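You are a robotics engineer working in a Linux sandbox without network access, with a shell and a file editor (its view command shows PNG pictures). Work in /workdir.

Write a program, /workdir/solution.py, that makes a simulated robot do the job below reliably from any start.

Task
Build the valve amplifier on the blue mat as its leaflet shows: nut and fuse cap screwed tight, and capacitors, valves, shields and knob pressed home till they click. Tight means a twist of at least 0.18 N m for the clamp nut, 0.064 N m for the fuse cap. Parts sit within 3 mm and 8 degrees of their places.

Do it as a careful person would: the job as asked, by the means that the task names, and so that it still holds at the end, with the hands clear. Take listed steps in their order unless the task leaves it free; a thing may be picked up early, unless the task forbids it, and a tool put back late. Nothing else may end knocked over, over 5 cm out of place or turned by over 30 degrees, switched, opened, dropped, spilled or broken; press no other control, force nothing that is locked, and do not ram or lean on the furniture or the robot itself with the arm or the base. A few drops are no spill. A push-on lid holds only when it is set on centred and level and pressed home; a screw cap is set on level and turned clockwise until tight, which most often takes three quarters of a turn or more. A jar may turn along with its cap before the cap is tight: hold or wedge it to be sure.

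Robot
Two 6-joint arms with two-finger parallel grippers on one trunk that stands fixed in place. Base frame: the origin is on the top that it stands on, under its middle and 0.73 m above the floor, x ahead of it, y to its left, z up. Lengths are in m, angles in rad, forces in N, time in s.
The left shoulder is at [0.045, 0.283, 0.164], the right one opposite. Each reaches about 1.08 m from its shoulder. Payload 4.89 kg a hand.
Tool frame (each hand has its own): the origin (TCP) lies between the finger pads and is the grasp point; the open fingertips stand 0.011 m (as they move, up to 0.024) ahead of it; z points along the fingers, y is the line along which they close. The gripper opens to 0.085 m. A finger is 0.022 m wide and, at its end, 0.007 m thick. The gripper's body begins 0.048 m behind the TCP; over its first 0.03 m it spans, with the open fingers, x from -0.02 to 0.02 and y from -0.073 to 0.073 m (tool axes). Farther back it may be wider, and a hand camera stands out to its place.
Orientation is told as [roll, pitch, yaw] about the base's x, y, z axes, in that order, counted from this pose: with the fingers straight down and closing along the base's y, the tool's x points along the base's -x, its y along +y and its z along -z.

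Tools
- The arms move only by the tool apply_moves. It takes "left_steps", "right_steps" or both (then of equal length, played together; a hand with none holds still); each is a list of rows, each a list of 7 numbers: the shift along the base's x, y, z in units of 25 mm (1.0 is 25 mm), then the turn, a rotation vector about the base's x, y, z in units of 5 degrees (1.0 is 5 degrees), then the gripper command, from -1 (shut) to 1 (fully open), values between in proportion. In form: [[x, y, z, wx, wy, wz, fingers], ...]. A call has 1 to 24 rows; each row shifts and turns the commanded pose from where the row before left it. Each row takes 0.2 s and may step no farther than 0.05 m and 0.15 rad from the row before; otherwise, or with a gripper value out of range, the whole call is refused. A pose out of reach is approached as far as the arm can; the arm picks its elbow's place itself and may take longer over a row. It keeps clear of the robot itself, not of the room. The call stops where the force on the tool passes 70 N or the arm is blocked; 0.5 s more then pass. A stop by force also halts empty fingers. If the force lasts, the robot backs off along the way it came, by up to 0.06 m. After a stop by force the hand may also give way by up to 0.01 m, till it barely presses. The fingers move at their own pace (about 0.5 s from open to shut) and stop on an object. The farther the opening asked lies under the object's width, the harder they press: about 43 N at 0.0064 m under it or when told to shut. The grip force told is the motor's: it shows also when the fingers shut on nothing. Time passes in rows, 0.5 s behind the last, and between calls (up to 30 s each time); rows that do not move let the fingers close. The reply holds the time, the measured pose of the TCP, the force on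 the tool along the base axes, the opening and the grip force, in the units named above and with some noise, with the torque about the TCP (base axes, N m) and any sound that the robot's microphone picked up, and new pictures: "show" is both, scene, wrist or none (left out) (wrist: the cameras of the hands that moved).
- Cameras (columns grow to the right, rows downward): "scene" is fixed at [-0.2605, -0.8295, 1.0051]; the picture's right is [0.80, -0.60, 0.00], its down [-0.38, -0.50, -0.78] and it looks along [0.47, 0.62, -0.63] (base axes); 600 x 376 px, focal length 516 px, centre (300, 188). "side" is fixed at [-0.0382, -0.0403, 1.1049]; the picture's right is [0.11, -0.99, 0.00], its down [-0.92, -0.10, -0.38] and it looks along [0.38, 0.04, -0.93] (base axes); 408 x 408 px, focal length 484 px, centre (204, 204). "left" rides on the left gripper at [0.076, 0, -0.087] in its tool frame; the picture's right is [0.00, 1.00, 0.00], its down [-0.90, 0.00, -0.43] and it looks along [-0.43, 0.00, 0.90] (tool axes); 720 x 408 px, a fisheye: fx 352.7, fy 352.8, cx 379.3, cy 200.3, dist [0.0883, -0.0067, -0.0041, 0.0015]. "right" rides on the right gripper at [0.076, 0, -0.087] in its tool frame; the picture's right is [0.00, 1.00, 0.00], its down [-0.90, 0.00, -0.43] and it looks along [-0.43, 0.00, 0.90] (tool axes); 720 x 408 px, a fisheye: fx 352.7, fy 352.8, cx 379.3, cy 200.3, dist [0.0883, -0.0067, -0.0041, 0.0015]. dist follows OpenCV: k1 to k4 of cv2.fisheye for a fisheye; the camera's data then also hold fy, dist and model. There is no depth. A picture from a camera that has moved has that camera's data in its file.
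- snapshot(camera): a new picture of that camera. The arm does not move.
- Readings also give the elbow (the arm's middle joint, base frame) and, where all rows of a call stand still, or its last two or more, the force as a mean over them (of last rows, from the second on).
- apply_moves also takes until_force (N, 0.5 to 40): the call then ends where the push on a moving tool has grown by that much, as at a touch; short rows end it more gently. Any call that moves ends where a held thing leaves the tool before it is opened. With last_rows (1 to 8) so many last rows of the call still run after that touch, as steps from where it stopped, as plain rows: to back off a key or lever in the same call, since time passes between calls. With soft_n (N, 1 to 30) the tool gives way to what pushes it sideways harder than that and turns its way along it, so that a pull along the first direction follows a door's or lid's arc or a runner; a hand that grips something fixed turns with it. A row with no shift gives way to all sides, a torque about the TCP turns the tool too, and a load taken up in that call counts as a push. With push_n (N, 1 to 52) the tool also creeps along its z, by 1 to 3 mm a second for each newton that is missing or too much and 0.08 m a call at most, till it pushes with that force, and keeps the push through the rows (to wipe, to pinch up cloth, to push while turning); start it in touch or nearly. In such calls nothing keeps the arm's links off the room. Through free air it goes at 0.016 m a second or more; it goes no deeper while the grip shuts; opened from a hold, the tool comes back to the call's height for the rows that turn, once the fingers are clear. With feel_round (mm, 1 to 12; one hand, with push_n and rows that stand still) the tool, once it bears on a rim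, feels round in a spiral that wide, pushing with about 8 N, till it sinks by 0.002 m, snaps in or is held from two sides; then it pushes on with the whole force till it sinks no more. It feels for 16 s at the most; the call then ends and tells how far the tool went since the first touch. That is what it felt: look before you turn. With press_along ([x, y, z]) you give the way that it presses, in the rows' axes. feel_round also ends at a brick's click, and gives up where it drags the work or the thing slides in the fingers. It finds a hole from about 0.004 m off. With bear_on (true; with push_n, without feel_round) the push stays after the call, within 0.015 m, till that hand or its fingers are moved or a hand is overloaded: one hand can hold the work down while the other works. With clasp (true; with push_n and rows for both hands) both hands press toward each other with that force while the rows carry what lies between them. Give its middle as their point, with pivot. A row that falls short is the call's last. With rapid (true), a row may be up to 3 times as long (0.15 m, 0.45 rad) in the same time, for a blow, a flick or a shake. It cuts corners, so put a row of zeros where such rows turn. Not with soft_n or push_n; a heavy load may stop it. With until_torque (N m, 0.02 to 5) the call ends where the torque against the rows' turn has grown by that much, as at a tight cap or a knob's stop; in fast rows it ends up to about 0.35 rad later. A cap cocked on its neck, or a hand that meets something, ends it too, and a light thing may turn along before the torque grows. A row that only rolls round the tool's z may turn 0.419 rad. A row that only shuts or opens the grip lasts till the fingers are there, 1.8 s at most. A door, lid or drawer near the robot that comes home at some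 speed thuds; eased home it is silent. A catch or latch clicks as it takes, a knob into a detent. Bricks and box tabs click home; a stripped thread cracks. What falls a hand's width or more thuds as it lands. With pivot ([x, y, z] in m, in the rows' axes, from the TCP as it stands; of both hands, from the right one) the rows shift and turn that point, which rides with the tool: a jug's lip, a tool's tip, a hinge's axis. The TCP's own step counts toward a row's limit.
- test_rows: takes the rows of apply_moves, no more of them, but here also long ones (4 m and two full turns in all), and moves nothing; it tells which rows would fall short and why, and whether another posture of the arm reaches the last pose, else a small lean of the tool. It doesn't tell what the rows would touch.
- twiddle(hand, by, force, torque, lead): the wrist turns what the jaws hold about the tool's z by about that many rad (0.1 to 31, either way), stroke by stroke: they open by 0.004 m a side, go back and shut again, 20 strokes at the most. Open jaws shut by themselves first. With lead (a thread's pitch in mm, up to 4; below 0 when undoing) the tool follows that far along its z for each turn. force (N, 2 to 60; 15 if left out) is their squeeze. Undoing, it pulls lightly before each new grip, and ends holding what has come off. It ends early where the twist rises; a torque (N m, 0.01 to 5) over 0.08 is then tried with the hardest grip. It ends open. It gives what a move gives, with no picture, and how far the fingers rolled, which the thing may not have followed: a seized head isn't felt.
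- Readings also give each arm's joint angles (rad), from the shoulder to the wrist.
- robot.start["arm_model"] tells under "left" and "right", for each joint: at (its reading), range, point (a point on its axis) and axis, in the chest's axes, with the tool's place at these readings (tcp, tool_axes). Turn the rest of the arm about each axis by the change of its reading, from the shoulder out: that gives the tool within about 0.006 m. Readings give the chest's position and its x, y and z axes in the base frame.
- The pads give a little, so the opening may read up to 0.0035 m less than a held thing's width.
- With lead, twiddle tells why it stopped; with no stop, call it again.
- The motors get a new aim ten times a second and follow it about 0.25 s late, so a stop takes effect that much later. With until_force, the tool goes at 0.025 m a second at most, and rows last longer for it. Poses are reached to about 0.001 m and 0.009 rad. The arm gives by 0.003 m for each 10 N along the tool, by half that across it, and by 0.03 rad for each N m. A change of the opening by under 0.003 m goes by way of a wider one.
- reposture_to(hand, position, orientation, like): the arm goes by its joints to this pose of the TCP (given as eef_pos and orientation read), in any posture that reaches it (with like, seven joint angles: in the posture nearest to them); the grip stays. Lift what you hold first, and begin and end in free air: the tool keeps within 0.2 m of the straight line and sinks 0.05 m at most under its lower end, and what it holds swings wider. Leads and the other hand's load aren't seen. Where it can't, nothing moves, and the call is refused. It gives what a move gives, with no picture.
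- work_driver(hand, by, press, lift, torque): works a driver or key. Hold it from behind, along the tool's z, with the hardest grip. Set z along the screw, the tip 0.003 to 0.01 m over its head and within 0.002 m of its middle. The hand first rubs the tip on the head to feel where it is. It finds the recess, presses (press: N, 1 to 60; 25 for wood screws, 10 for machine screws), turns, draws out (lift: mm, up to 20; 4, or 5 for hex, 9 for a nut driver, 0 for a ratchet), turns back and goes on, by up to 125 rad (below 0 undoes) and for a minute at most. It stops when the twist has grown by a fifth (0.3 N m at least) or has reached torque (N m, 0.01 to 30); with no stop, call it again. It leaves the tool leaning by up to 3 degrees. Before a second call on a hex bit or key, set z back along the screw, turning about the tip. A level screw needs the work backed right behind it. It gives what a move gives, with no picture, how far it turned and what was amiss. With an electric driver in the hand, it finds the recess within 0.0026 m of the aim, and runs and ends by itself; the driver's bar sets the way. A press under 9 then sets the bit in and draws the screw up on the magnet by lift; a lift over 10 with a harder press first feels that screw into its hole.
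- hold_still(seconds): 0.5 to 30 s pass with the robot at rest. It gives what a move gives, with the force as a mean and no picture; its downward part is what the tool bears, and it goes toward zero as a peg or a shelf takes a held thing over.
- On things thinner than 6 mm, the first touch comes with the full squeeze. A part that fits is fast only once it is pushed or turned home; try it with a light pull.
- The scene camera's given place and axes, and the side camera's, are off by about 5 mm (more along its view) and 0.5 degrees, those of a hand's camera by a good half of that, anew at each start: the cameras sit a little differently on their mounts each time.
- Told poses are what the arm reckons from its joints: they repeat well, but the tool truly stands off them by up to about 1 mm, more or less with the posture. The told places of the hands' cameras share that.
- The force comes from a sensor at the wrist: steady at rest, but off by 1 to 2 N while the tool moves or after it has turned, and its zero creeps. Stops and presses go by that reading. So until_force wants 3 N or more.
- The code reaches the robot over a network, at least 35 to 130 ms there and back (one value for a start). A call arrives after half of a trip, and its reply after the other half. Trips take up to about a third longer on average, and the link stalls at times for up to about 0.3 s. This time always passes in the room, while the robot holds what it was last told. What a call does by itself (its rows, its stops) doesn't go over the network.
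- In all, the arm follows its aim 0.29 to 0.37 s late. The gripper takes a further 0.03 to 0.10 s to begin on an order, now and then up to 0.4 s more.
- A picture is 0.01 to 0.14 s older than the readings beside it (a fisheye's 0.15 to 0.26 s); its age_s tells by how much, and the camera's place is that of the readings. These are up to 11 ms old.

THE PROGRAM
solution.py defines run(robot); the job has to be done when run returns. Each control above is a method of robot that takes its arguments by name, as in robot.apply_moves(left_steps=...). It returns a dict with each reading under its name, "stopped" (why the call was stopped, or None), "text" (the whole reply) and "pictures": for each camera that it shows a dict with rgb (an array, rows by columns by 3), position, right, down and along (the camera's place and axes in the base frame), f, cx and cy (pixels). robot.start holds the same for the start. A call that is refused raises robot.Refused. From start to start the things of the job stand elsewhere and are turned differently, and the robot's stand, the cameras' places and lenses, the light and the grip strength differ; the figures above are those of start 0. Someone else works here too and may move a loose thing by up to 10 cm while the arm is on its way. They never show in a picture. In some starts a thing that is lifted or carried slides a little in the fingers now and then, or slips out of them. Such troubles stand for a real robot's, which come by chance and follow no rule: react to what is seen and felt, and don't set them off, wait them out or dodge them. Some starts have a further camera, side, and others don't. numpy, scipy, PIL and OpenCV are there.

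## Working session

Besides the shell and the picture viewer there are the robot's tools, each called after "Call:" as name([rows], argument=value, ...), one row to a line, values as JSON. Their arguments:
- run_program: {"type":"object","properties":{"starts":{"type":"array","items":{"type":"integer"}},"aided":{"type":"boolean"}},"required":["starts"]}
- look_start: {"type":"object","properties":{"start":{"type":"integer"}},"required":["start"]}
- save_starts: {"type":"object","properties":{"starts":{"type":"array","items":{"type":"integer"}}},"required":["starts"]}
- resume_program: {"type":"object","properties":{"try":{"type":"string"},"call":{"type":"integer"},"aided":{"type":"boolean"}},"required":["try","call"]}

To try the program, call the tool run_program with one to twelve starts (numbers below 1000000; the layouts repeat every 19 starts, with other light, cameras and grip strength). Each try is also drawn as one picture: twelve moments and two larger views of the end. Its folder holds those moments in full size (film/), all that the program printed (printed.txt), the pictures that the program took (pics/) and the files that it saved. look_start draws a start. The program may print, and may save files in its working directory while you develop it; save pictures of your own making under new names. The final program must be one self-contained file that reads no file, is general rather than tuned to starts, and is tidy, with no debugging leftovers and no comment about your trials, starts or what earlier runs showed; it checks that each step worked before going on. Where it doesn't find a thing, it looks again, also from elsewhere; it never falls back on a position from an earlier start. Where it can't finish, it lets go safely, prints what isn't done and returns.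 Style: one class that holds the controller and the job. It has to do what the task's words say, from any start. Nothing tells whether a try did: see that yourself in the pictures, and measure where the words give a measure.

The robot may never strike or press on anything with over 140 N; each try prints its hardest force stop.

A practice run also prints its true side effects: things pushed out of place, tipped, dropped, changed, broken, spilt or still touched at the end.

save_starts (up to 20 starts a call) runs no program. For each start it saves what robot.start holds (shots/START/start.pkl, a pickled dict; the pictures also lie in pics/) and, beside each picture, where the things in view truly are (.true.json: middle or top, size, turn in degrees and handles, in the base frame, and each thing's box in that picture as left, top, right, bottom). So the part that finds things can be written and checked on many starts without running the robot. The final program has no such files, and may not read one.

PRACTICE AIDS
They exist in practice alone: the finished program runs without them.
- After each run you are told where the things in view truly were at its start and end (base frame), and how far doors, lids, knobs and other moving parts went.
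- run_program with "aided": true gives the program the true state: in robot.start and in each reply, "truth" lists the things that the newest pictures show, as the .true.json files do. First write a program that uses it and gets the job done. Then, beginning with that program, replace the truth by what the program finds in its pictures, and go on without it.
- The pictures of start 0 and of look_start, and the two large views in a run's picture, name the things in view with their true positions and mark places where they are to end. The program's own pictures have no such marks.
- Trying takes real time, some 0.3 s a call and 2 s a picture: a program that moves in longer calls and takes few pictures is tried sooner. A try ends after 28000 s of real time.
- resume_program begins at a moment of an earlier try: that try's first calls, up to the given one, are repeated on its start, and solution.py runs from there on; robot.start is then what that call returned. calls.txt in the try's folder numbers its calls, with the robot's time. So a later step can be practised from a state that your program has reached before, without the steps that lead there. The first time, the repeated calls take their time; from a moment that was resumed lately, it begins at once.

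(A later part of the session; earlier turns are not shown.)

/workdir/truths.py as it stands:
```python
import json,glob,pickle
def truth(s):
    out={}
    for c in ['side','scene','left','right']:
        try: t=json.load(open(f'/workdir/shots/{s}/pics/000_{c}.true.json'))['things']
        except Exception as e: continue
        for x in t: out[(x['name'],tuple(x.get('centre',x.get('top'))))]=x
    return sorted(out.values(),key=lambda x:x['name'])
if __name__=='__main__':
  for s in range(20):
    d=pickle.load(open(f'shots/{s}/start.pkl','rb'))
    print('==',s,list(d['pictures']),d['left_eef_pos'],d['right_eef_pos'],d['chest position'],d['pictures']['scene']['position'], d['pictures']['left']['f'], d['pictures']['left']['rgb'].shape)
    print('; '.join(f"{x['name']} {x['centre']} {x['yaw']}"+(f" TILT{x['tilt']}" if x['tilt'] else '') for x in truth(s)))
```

View /workdir/pics/sides.png

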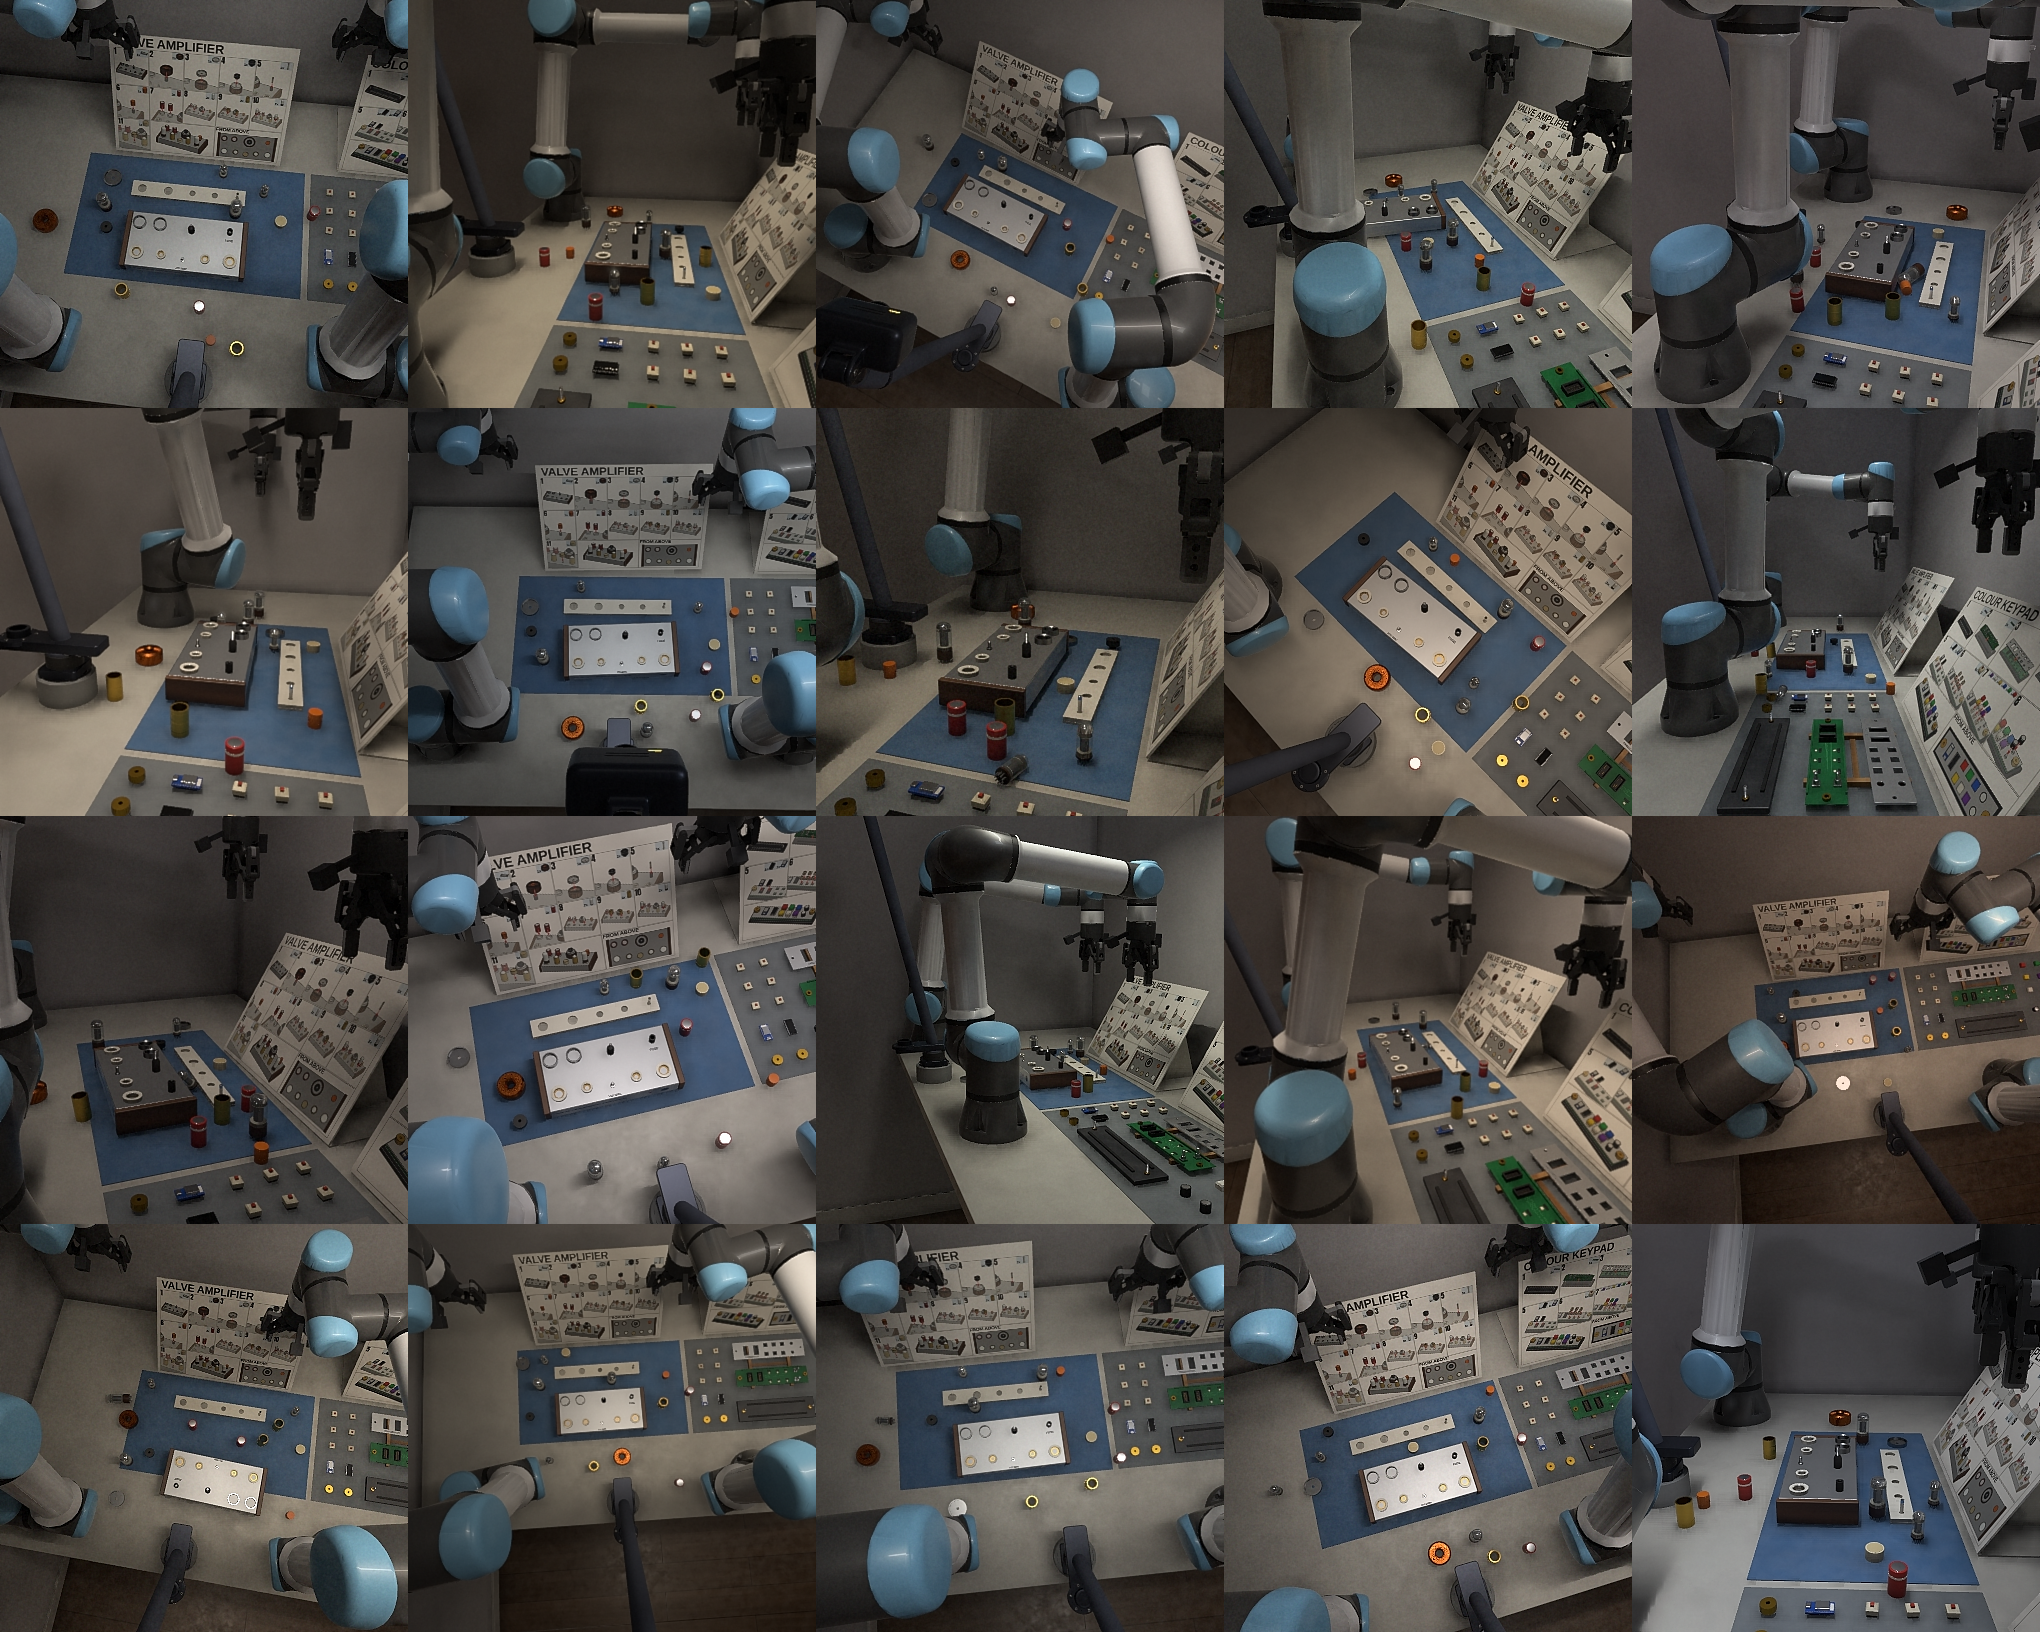

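View /workdir/pics/scenes.png

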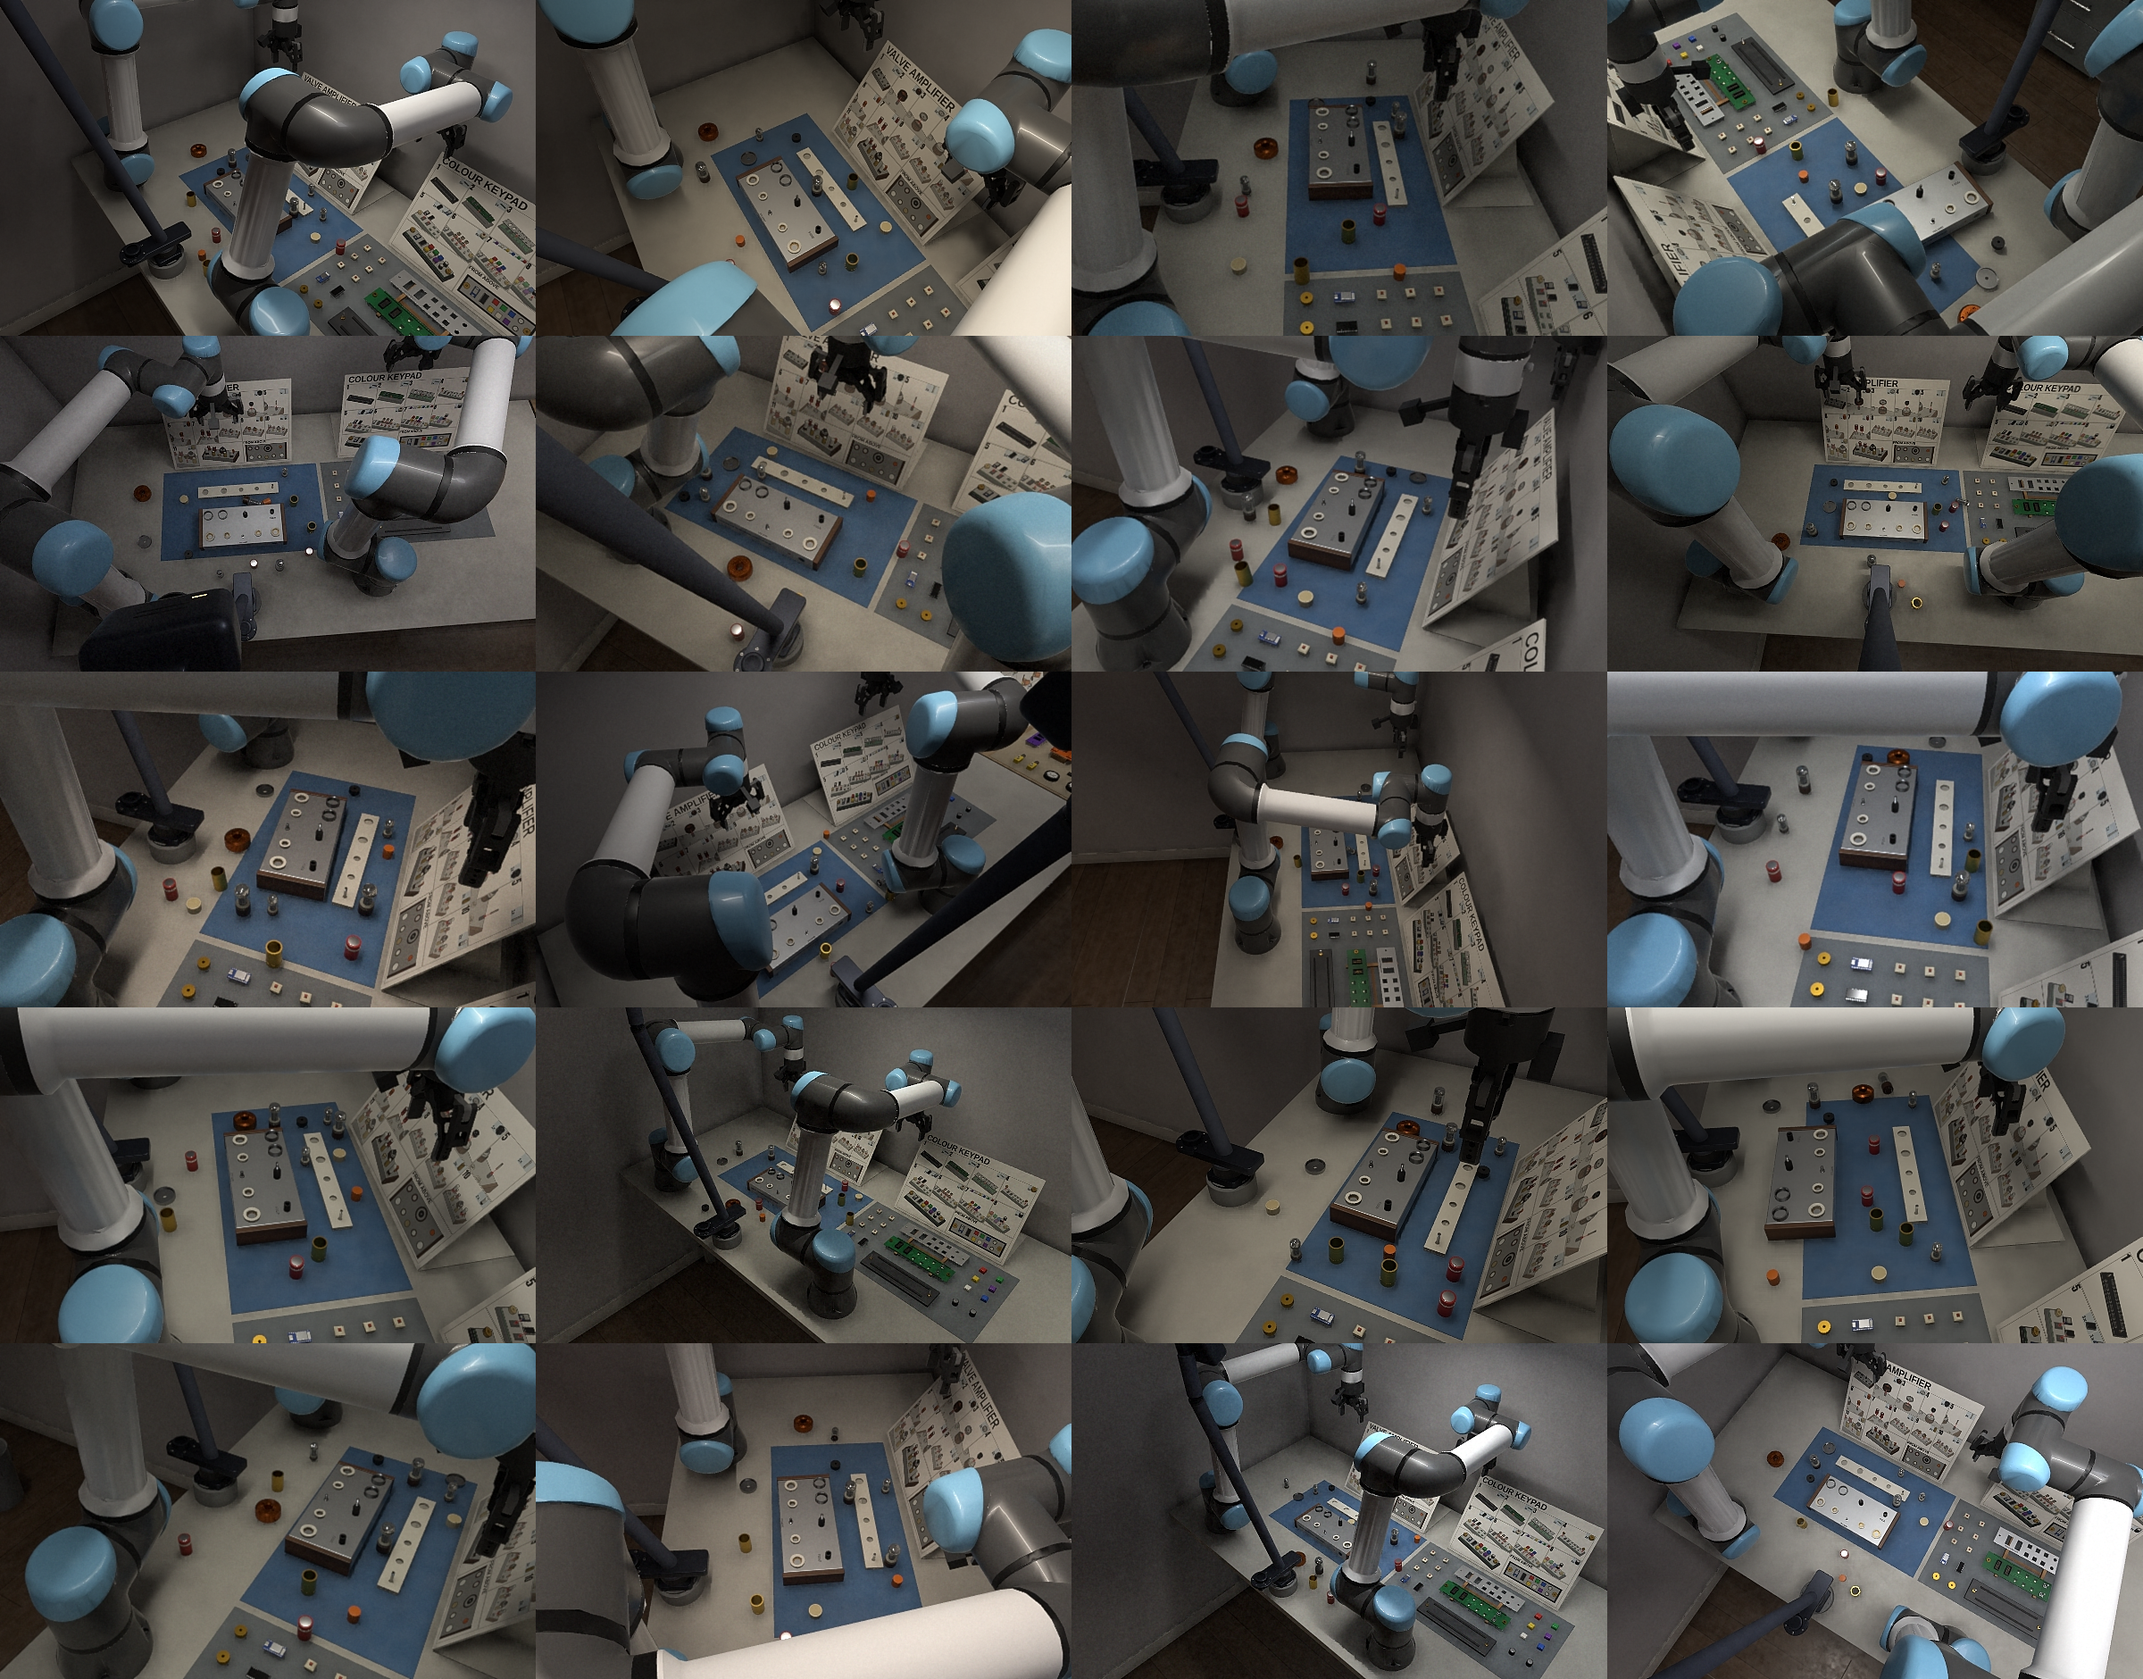

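```bash
cd /workdir; mkdir -p dev; cat > dev/base0.py <<'E'
import numpy as np, cv2, time, pickle, os
from scipy.spatial.transform import Rotation as Rot
R0=np.diag([-1.,1,-1])
CAM=np.array([0.076,0,-0.087])
def ori(yaw=0,pitch=0,roll=0): return Rot.from_euler('xyz',[roll,pitch,yaw]).as_matrix()@R0
class B:
    def __init__(s,robot):
        s.r=robot; s.st=robot.start; s.grip={'left':1.,'right':1.}
    def pose(s,h):
        o=s.st[h+'_orientation']
        return np.array(s.st[h+'_eef_pos']),ori(o[2],o[1],o[0])
    def go(s,h,p=None,R=None,g=None,step=0.04,rstep=0.13,**kw):
        p0,Ra=s.pose(h)
        p=p0 if p is None else np.array(p,float); R=Ra if R is None else R
        if g is not None: s.grip[h]=g
        w=Rot.from_matrix(R@Ra.T).as_rotvec(); d=p-p0
        n=int(max(1,np.ceil(np.linalg.norm(d)/step),np.ceil(np.linalg.norm(w)/rstep)))
        row=list(d/n/0.025)+list(w/n/np.radians(5))+[s.grip[h]]
        while n>0:
            k=min(n,24); n-=k
            s.st=s.r.apply_moves(**{h+'_steps':[row]*k},**kw)
            if s.st['stopped']: print('STOP',s.st['stopped']); break
        return s.st
    def camgo(s,h,c,R): return s.go(h,np.array(c)-R@CAM,R)
    def lookat(s,h,t,dist,yaw=0,pitch=0):
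        R=ori(yaw,pitch); a=R@np.array([-0.43,0,0.903])
        return s.camgo(h,np.array(t)-a*dist,R)
    def snap(s,c):
        r=s.r.snapshot(camera=c); return r
E
cat > dev/e1.py <<'E'
def run(robot):
    b=B(robot); h='left'
    print(os.getcwd()); print([a for a in dir(robot) if not a.startswith('_')])
    b.go(h,[0.42,0.16,0.33])
    for t in [(0.635,0.15,0.19),(0.635,-0.06,0.19),(0.60,-0.06,0.12),(0.60,0.15,0.12)]:
        b.lookat(h,t,0.17,0,-0.6); r=b.snap(h)
    print(r.keys(), r['text'])
    for t in [(0.565,0.15,0.06),(0.565,-0.04,0.06)]:
        b.lookat(h,t,0.17,0,-0.35); r=b.snap(h)
    print(b.st['text'])
    b.go(h,[0.42,0.05,0.2],ori())
    for t in [(0.29,0.045,0.05)]:
        b.lookat(h,t,0.22,0,0.44); b.snap(h)
        b.lookat(h,t,0.45,0,0.44); b.snap(h)
        print(b.st['text'])
    for t in [(0.29,0.12,0.05),(0.29,-0.03,0.05)]:
        b.lookat(h,t,0.17,0,0); b.snap(h)
E
cat dev/base0.py dev/e1.py > solution.py
```

```text
(no output)
```

Call:
run_program(starts=[0], aided=true)

```text
start 0: the program ran to its end; ended at 22 s after 22 calls; force stops 0; side effects: none; picture: runs/002_start0/film.png
truly, at the start (base frame, m): amplifier chassis middle [0.291, 0.045, 0.046], turned -90.0 degrees; ring transformer middle [0.32, 0.387, 0.014], turned 177.0 degrees; clamp dish middle [0.454, 0.249, 0.007], turned 122.0 degrees; cartridge fuse middle [0.431, -0.065, 0.022], turned -90.0 degrees; clamp nut middle [0.32, 0.238, 0.012], turned 121.0 degrees; fuse cap middle [0.087, -0.037, 0.013], turned -77.0 degrees; can capacitor middle [0.154, -0.004, 0.021], turned -8.0 degrees; can capacitor middle [0.406, -0.249, 0.023], turned 170.0 degrees; small valve middle [0.449, -0.129, 0.028], turned 9.0 degrees; small valve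 middle [0.492, -0.025, 0.028], turned -3.0 degrees; valve shield middle [0.171, 0.172, 0.022], turned 45.0 degrees; valve shield middle [0.074, -0.094, 0.022], turned 178.0 degrees; large valve middle [0.39, -0.064, 0.039], turned -109.0 degrees; large valve middle [0.374, 0.25, 0.039], turned -2.0 degrees; volume knob middle [0.38, -0.174, 0.011], turned -56.0 degrees; keypad leaflet middle [0.63, -0.52, 0.133], turned -90.0 degrees
truly, at the end (base frame, m): amplifier chassis middle [0.291, 0.045, 0.046], turned -90.0 degrees; ring transformer middle [0.32, 0.387, 0.014], turned 177.0 degrees; clamp dish middle [0.454, 0.249, 0.007], turned 122.0 degrees; cartridge fuse middle [0.431, -0.065, 0.022], turned -90.0 degrees; clamp nut middle [0.32, 0.238, 0.012], turned 121.0 degrees; fuse cap middle [0.087, -0.037, 0.013], turned -77.0 degrees; can capacitor middle [0.154, -0.004, 0.021], turned -8.0 degrees; can capacitor middle [0.406, -0.249, 0.023], turned 170.0 degrees; small valve middle [0.449, -0.129, 0.028], turned 9.0 degrees; small valve middle [0.492, -0.025, 0.028], turned -3.0 degrees; valve shield middle [0.171, 0.172, 0.022], turned 45.0 degrees; valve shield middle [0.074, -0.094, 0.022], turned 178.0 degrees; large valve middle [0.39, -0.064, 0.039], turned -109.0 degrees; large valve middle [0.374, 0.25, 0.039], turned -2.0 degrees; volume knob middle [0.38, -0.174, 0.011], turned -56.0 degrees; radio module middle [0.306, -0.29, 0.009], turned -90.0 degrees
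/workdir/runs/002_start0
['Refused', 'start']
dict_keys(['stopped', 'text', 'taken', 'truth', 'pictures']) taken
clock: 12.3
left_eef_pos: [0.5453, -0.0399, 0.1238]
left_orientation: [0.002, -0.349, -0.005]
left_wrist_force: [0.8, -0.3, -0.1]
left_wrist_torque: [0.03, 0.13, 0.0]
left_gripper_width: 0.0853
left_grip_force: 0.0
left_joint angles: [0.63, 0.438, 0.0, 1.747, 2.47, 1.773, 0.597]
left_elbow: [0.201, 0.3081, 0.5491]
right_eef_pos: [0.6604, -0.2932, 0.284]
right_orientation: [0.0, 0.0, 0.0]
right_wrist_force: [0.1, 0.9, 1.3]
right_wrist_torque: [-0.12, 0.02, -0.01]
right_gripper_width: 0.0853
right_grip_force: 0.0
right_joint angles: [-0.012, 0.262, 0.0, 1.433, 1.695, 1.571, -0.012]
right_elbow: [0.1699, -0.4141, 0.575]
left joints allow a turn about the tool's z of: [3.665, -2.443]
chest position: [0.0, 0.0001, 0.1638]
chest axes: [[1.0, -0.0001, 0.0], [0.0001, 1.0, 0.0], [0.0, 0.0, 1.0]]
clock: 17.8
left_eef_pos: [0.3196, 0.0452, 0.3886]
left_orientation: [0.0, 0.443, 0.002]
left_wrist_force: [-1.0, 0.6, 0.1]
left_wrist_torque: [-0.11, -0.12, 0.05]
left_gripper_width: 0.0853
left_grip_force: 0.0
left_joint angles: [0.541, 0.056, 0.0, 1.37, 1.04, 1.347, 0.499]
left_elbow: [0.077, 0.4021, 0.5882]
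right_eef_pos: [0.6605, -0.2929, 0.284]
right_orientation: [0.0, 0.0, 0.002]
right_wrist_force: [0.5, 0.0, 1.2]
right_wrist_torque: [0.01, 0.06, -0.01]
right_gripper_width: 0.0853
right_grip_force: 0.2
right_joint angles: [-0.01, 0.262, 0.0, 1.433, 1.695, 1.571, -0.012]
right_elbow: [0.1699, -0.4141, 0.575]
left joints allow a turn about the tool's z of: [3.491, -2.443]
chest position: [0.0, 0.0001, 0.1638]
chest axes: [[1.0, 0.0, 0.0], [0.0, 1.0, 0.0], [0.0, 0.0, 1.0]]
```

```bash
cd /workdir; ls runs/002_start0 runs/002_start0/pics runs/002_start0/film; cat runs/002_start0/calls.txt | cut -c1-200| head -5; cat > dev/mont.py <<'E'
import sys,cv2,numpy as np
def mont(files,out,cols=2,scale=1.0,rot=True,crop=None):
    ims=[]
    for f in files:
        im=cv2.imread(f) if isinstance(f,str) else f
        if crop: im=im[crop[1]:crop[3],crop[0]:crop[2]]
        if rot: im=im[::-1,::-1]
        ims.append(cv2.resize(np.ascontiguousarray(im),None,fx=scale,fy=scale,interpolation=cv2.INTER_CUBIC if scale>1 else cv2.INTER_AREA))
    h=max(i.shape[0] for i in ims); w=max(i.shape[1] for i in ims)
    W=np.zeros((h*((len(ims)+cols-1)//cols),w*cols,3),np.uint8)
    for k,i in enumerate(ims): W[h*(k//cols):h*(k//cols)+i.shape[0],w*(k%cols):w*(k%cols)+i.shape[1]]=i
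    cv2.imwrite(out,W)
E
python3 -c "
import sys,glob; sys.path.insert(0,'dev')
from mont import *
f=sorted(glob.glob('runs/002_start0/pics/*left.png')); print(f)
mont([f[1],f[2],f[4],f[3],f[5],f[6]],'pics/a.png',2,1.3)
mont(f[7:],'pics/b.png',2,1.3)
"
```

```text
runs/002_start0:
calls.txt
film
film.png
pics
printed.txt
solution.py

runs/002_start0/film:
00_0s.png
01_0s.png
02_6s.png
03_6s.png
04_6s.png
05_12s.png
06_12s.png
07_18s.png
08_18s.png
09_18s.png
10_22s.png
11_22s.png

runs/002_start0/pics:
000_left.json
000_left.png
000_right.json
000_right.png
000_scene.json
000_scene.png
000_side.json
000_side.png
003_left.json
003_left.png
006_left.json
006_left.png
008_left.json
008_left.png
010_left.json
010_left.png
012_left.json
012_left.png
015_left.json
015_left.png
018_left.json
018_left.png
021_left.json
021_left.png
023_left.json
023_left.png
025_left.json
025_left.png
1 1.7 s apply_moves
2 3.6 s apply_moves
3 3.7 s snapshot
4 5.7 s apply_moves
5 5.8 s snapshot
['runs/002_start0/pics/000_left.png', 'runs/002_start0/pics/003_left.png', 'runs/002_start0/pics/006_left.png', 'runs/002_start0/pics/008_left.png', 'runs/002_start0/pics/010_left.png', 'runs/002_start0/pics/012_left.png', 'runs/002_start0/pics/015_left.png', 'runs/002_start0/pics/018_left.png', 'runs/002_start0/pics/021_left.png', 'runs/002_start0/pics/023_left.png', 'runs/002_start0/pics/025_left.png']
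```

View /workdir/pics/a.png

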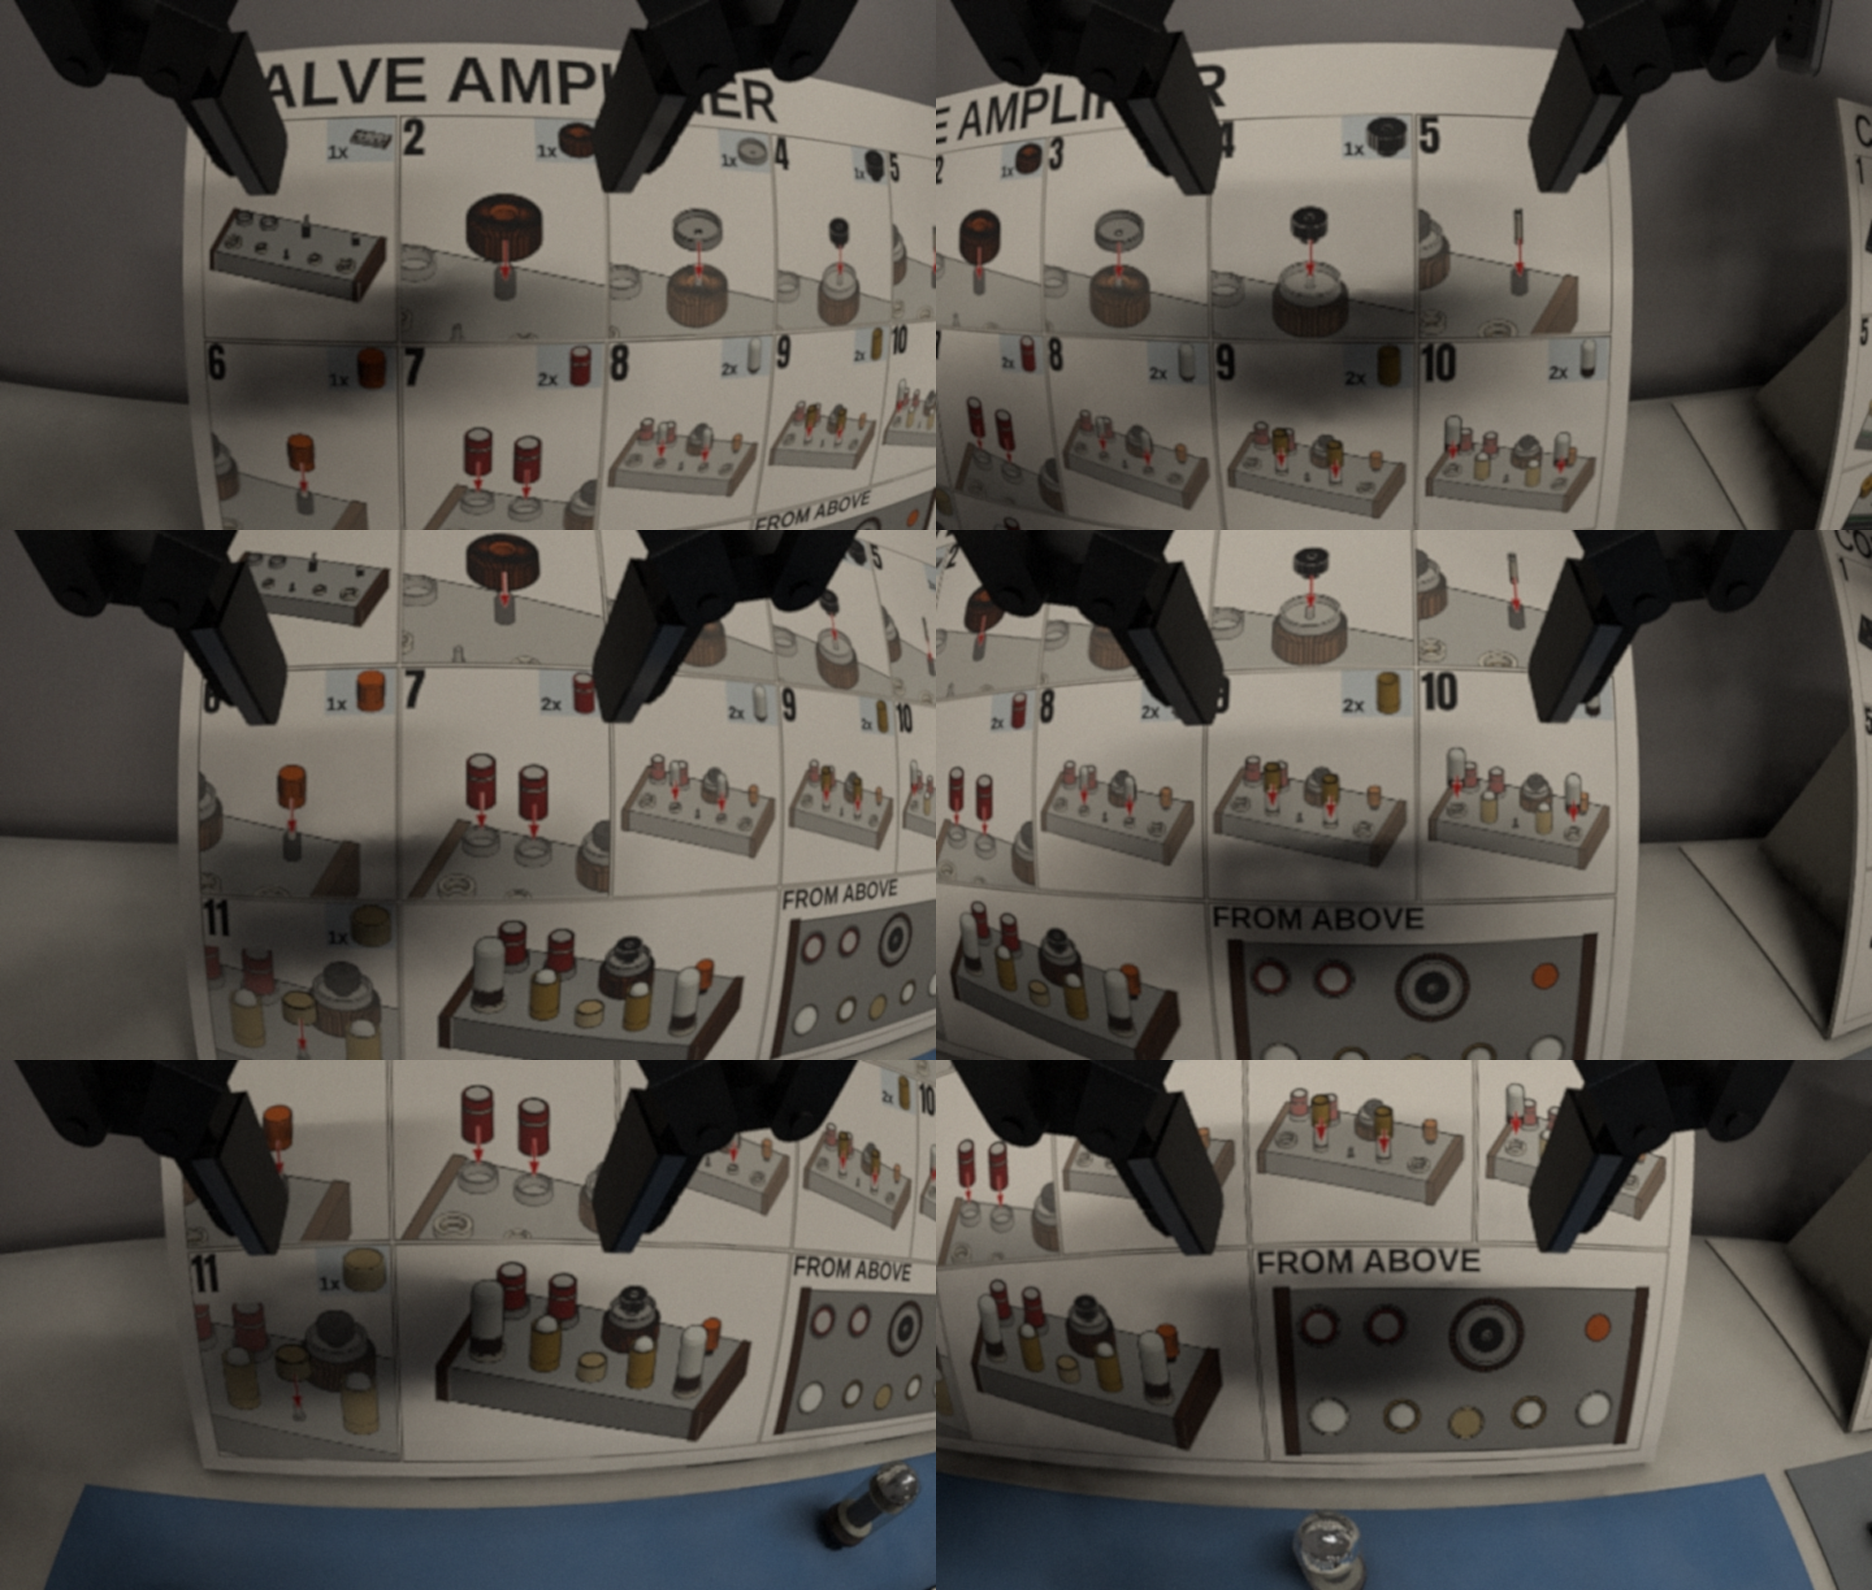

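View /workdir/pics/b.png

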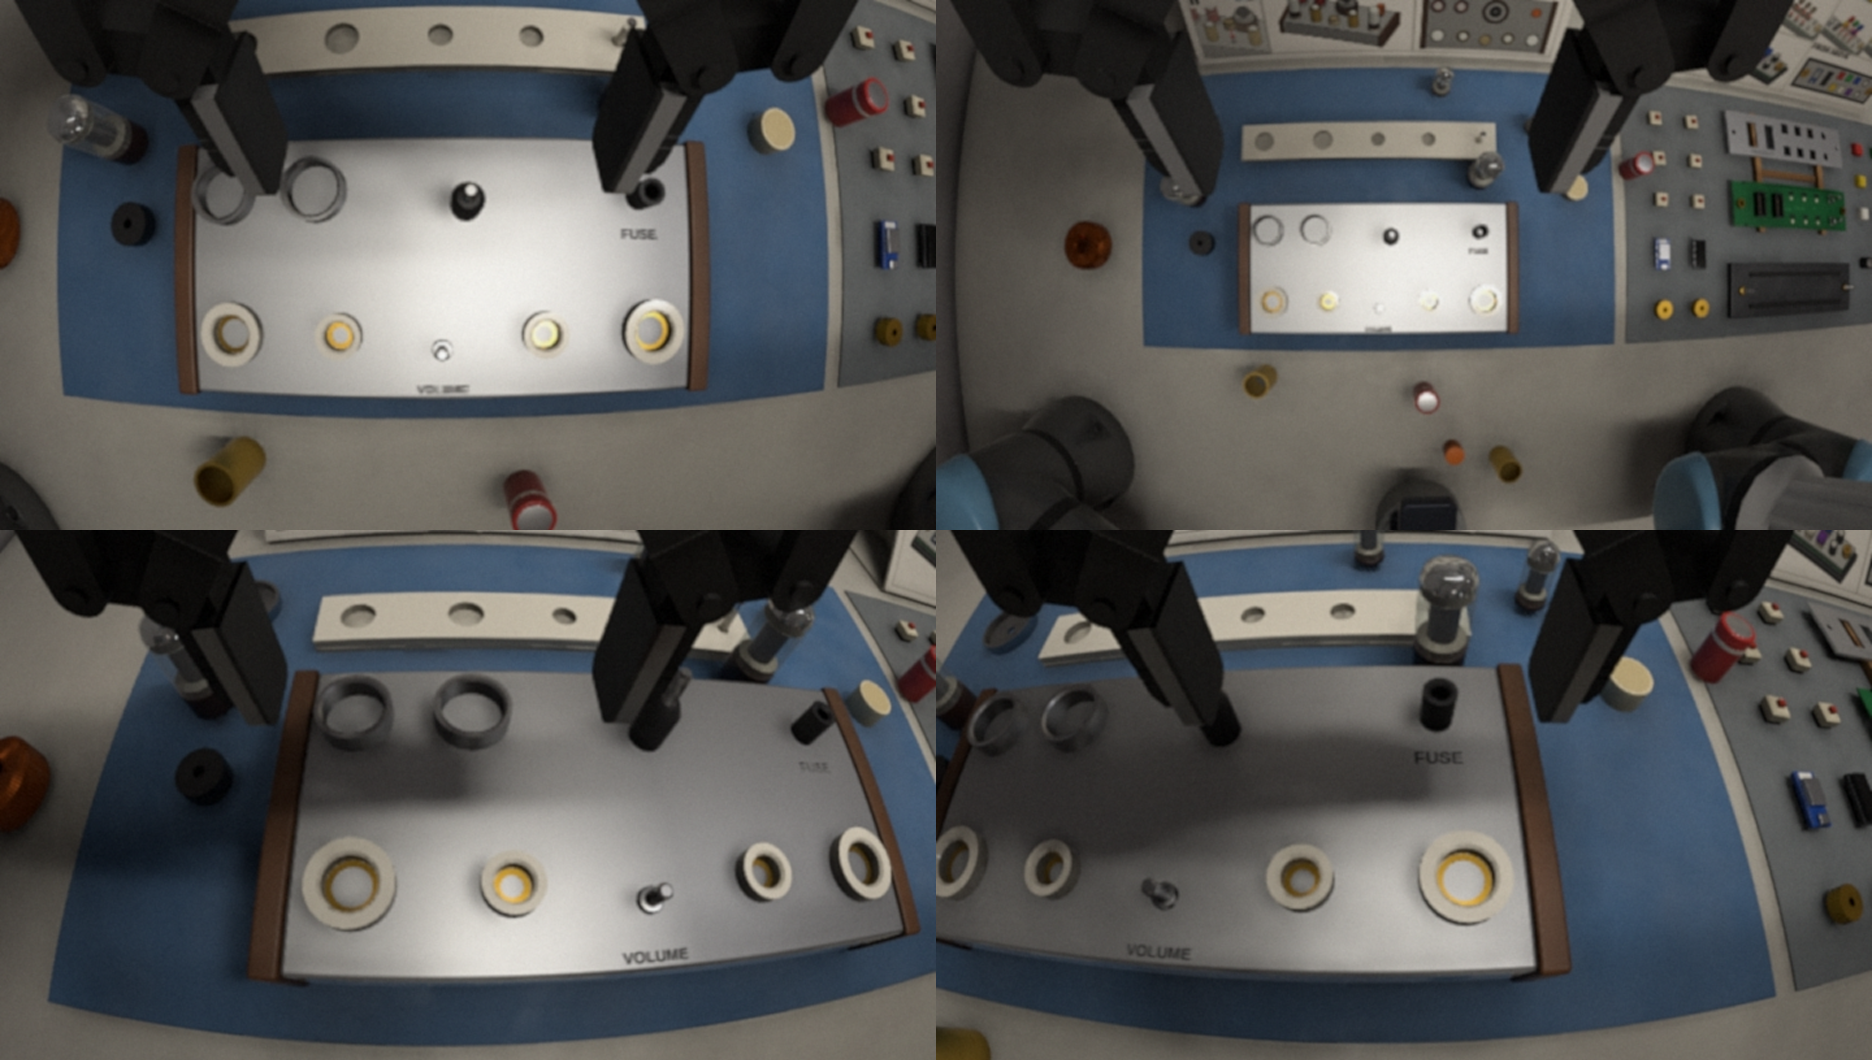

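```bash
cd /workdir; pip list 2>/dev/null | head -30; which gcc g++ cc
cat > dev/e2.py <<'E'
def run(robot):
    b=B(robot)
    b.go('left',[0.40,0.25,0.33]); b.go('right',[0.40,-0.3,0.33])
    b.go('left',[0.36,0.12,0.22])
    # right camera looks along +y, horizontally
    b.go('right',[0.36,-0.2,0.3],ori(np.pi/2,0))
    b.lookat('right',(0.36,0.12,0.31),0.30,np.pi/2,-1.127); b.snap('right'); print(b.st['text'])
    b.go('left',[0.36,0.12,0.22],ori(np.pi/2)); b.snap('right')
    b.go('left',g=-0.3); b.snap('right'); print(b.st['left_gripper_width'])
    b.go('left',g=-1); b.snap('right'); print(b.st['left_gripper_width']); b.snap('left')
    b.go('left',[0.36,0.22,0.25],ori(0),g=1)
    b.go('right',[0.36,-0.2,0.3],ori(np.pi/2,0))
    b.go('right',[0.25,-0.12,0.2],ori(2.7,0))
    b.lookat('right',(0.0,0.0,0.08),0.30,2.7,-0.7); b.snap('right'); print(b.st['text'])
    b.lookat('right',(0.0,0.0,0.08),0.27,1.9,-0.3); b.snap('right'); print(b.st['text'])
    b.go('right',[0.25,-0.12,0.2],ori(2.7,0))
    for p,y in [((0.041,-0.066,0.03),2.2),((0.041,-0.066,0.03),1.57),((0.092,0,0.05),3.0),((0.086,-0.007,0.04),3.0),((0.086,-0.007,0.04),1.57),((-0.014,-0.108,0.04),1.57),((0.0,0,0.2),1.57),((0.06,0,0.2),3.)]:
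        p0,Ra=b.pose('right'); w=Rot.from_matrix(ori(y)@Ra.T).as_rotvec(); d=np.array(p)-p0
        r=robot.test_rows(right_steps=[[0,0,0,*(w/np.radians(5)),0],[d[0]/.025,d[1]/.025,0,0,0,0,0],[0,0,d[2]/.025,0,0,0,0]])
        print(p,y,{k:v for k,v in r.items() if k not in('truth',)})
E
cat dev/base0.py dev/e2.py > solution.py
```

```text
which: no gcc in (/usr/local/sbin:/usr/local/bin:/usr/sbin:/usr/bin:/sbin:/bin)
which: no g++ in (/usr/local/sbin:/usr/local/bin:/usr/sbin:/usr/bin:/sbin:/bin)
which: no cc in (/usr/local/sbin:/usr/local/bin:/usr/sbin:/usr/bin:/sbin:/bin)
```

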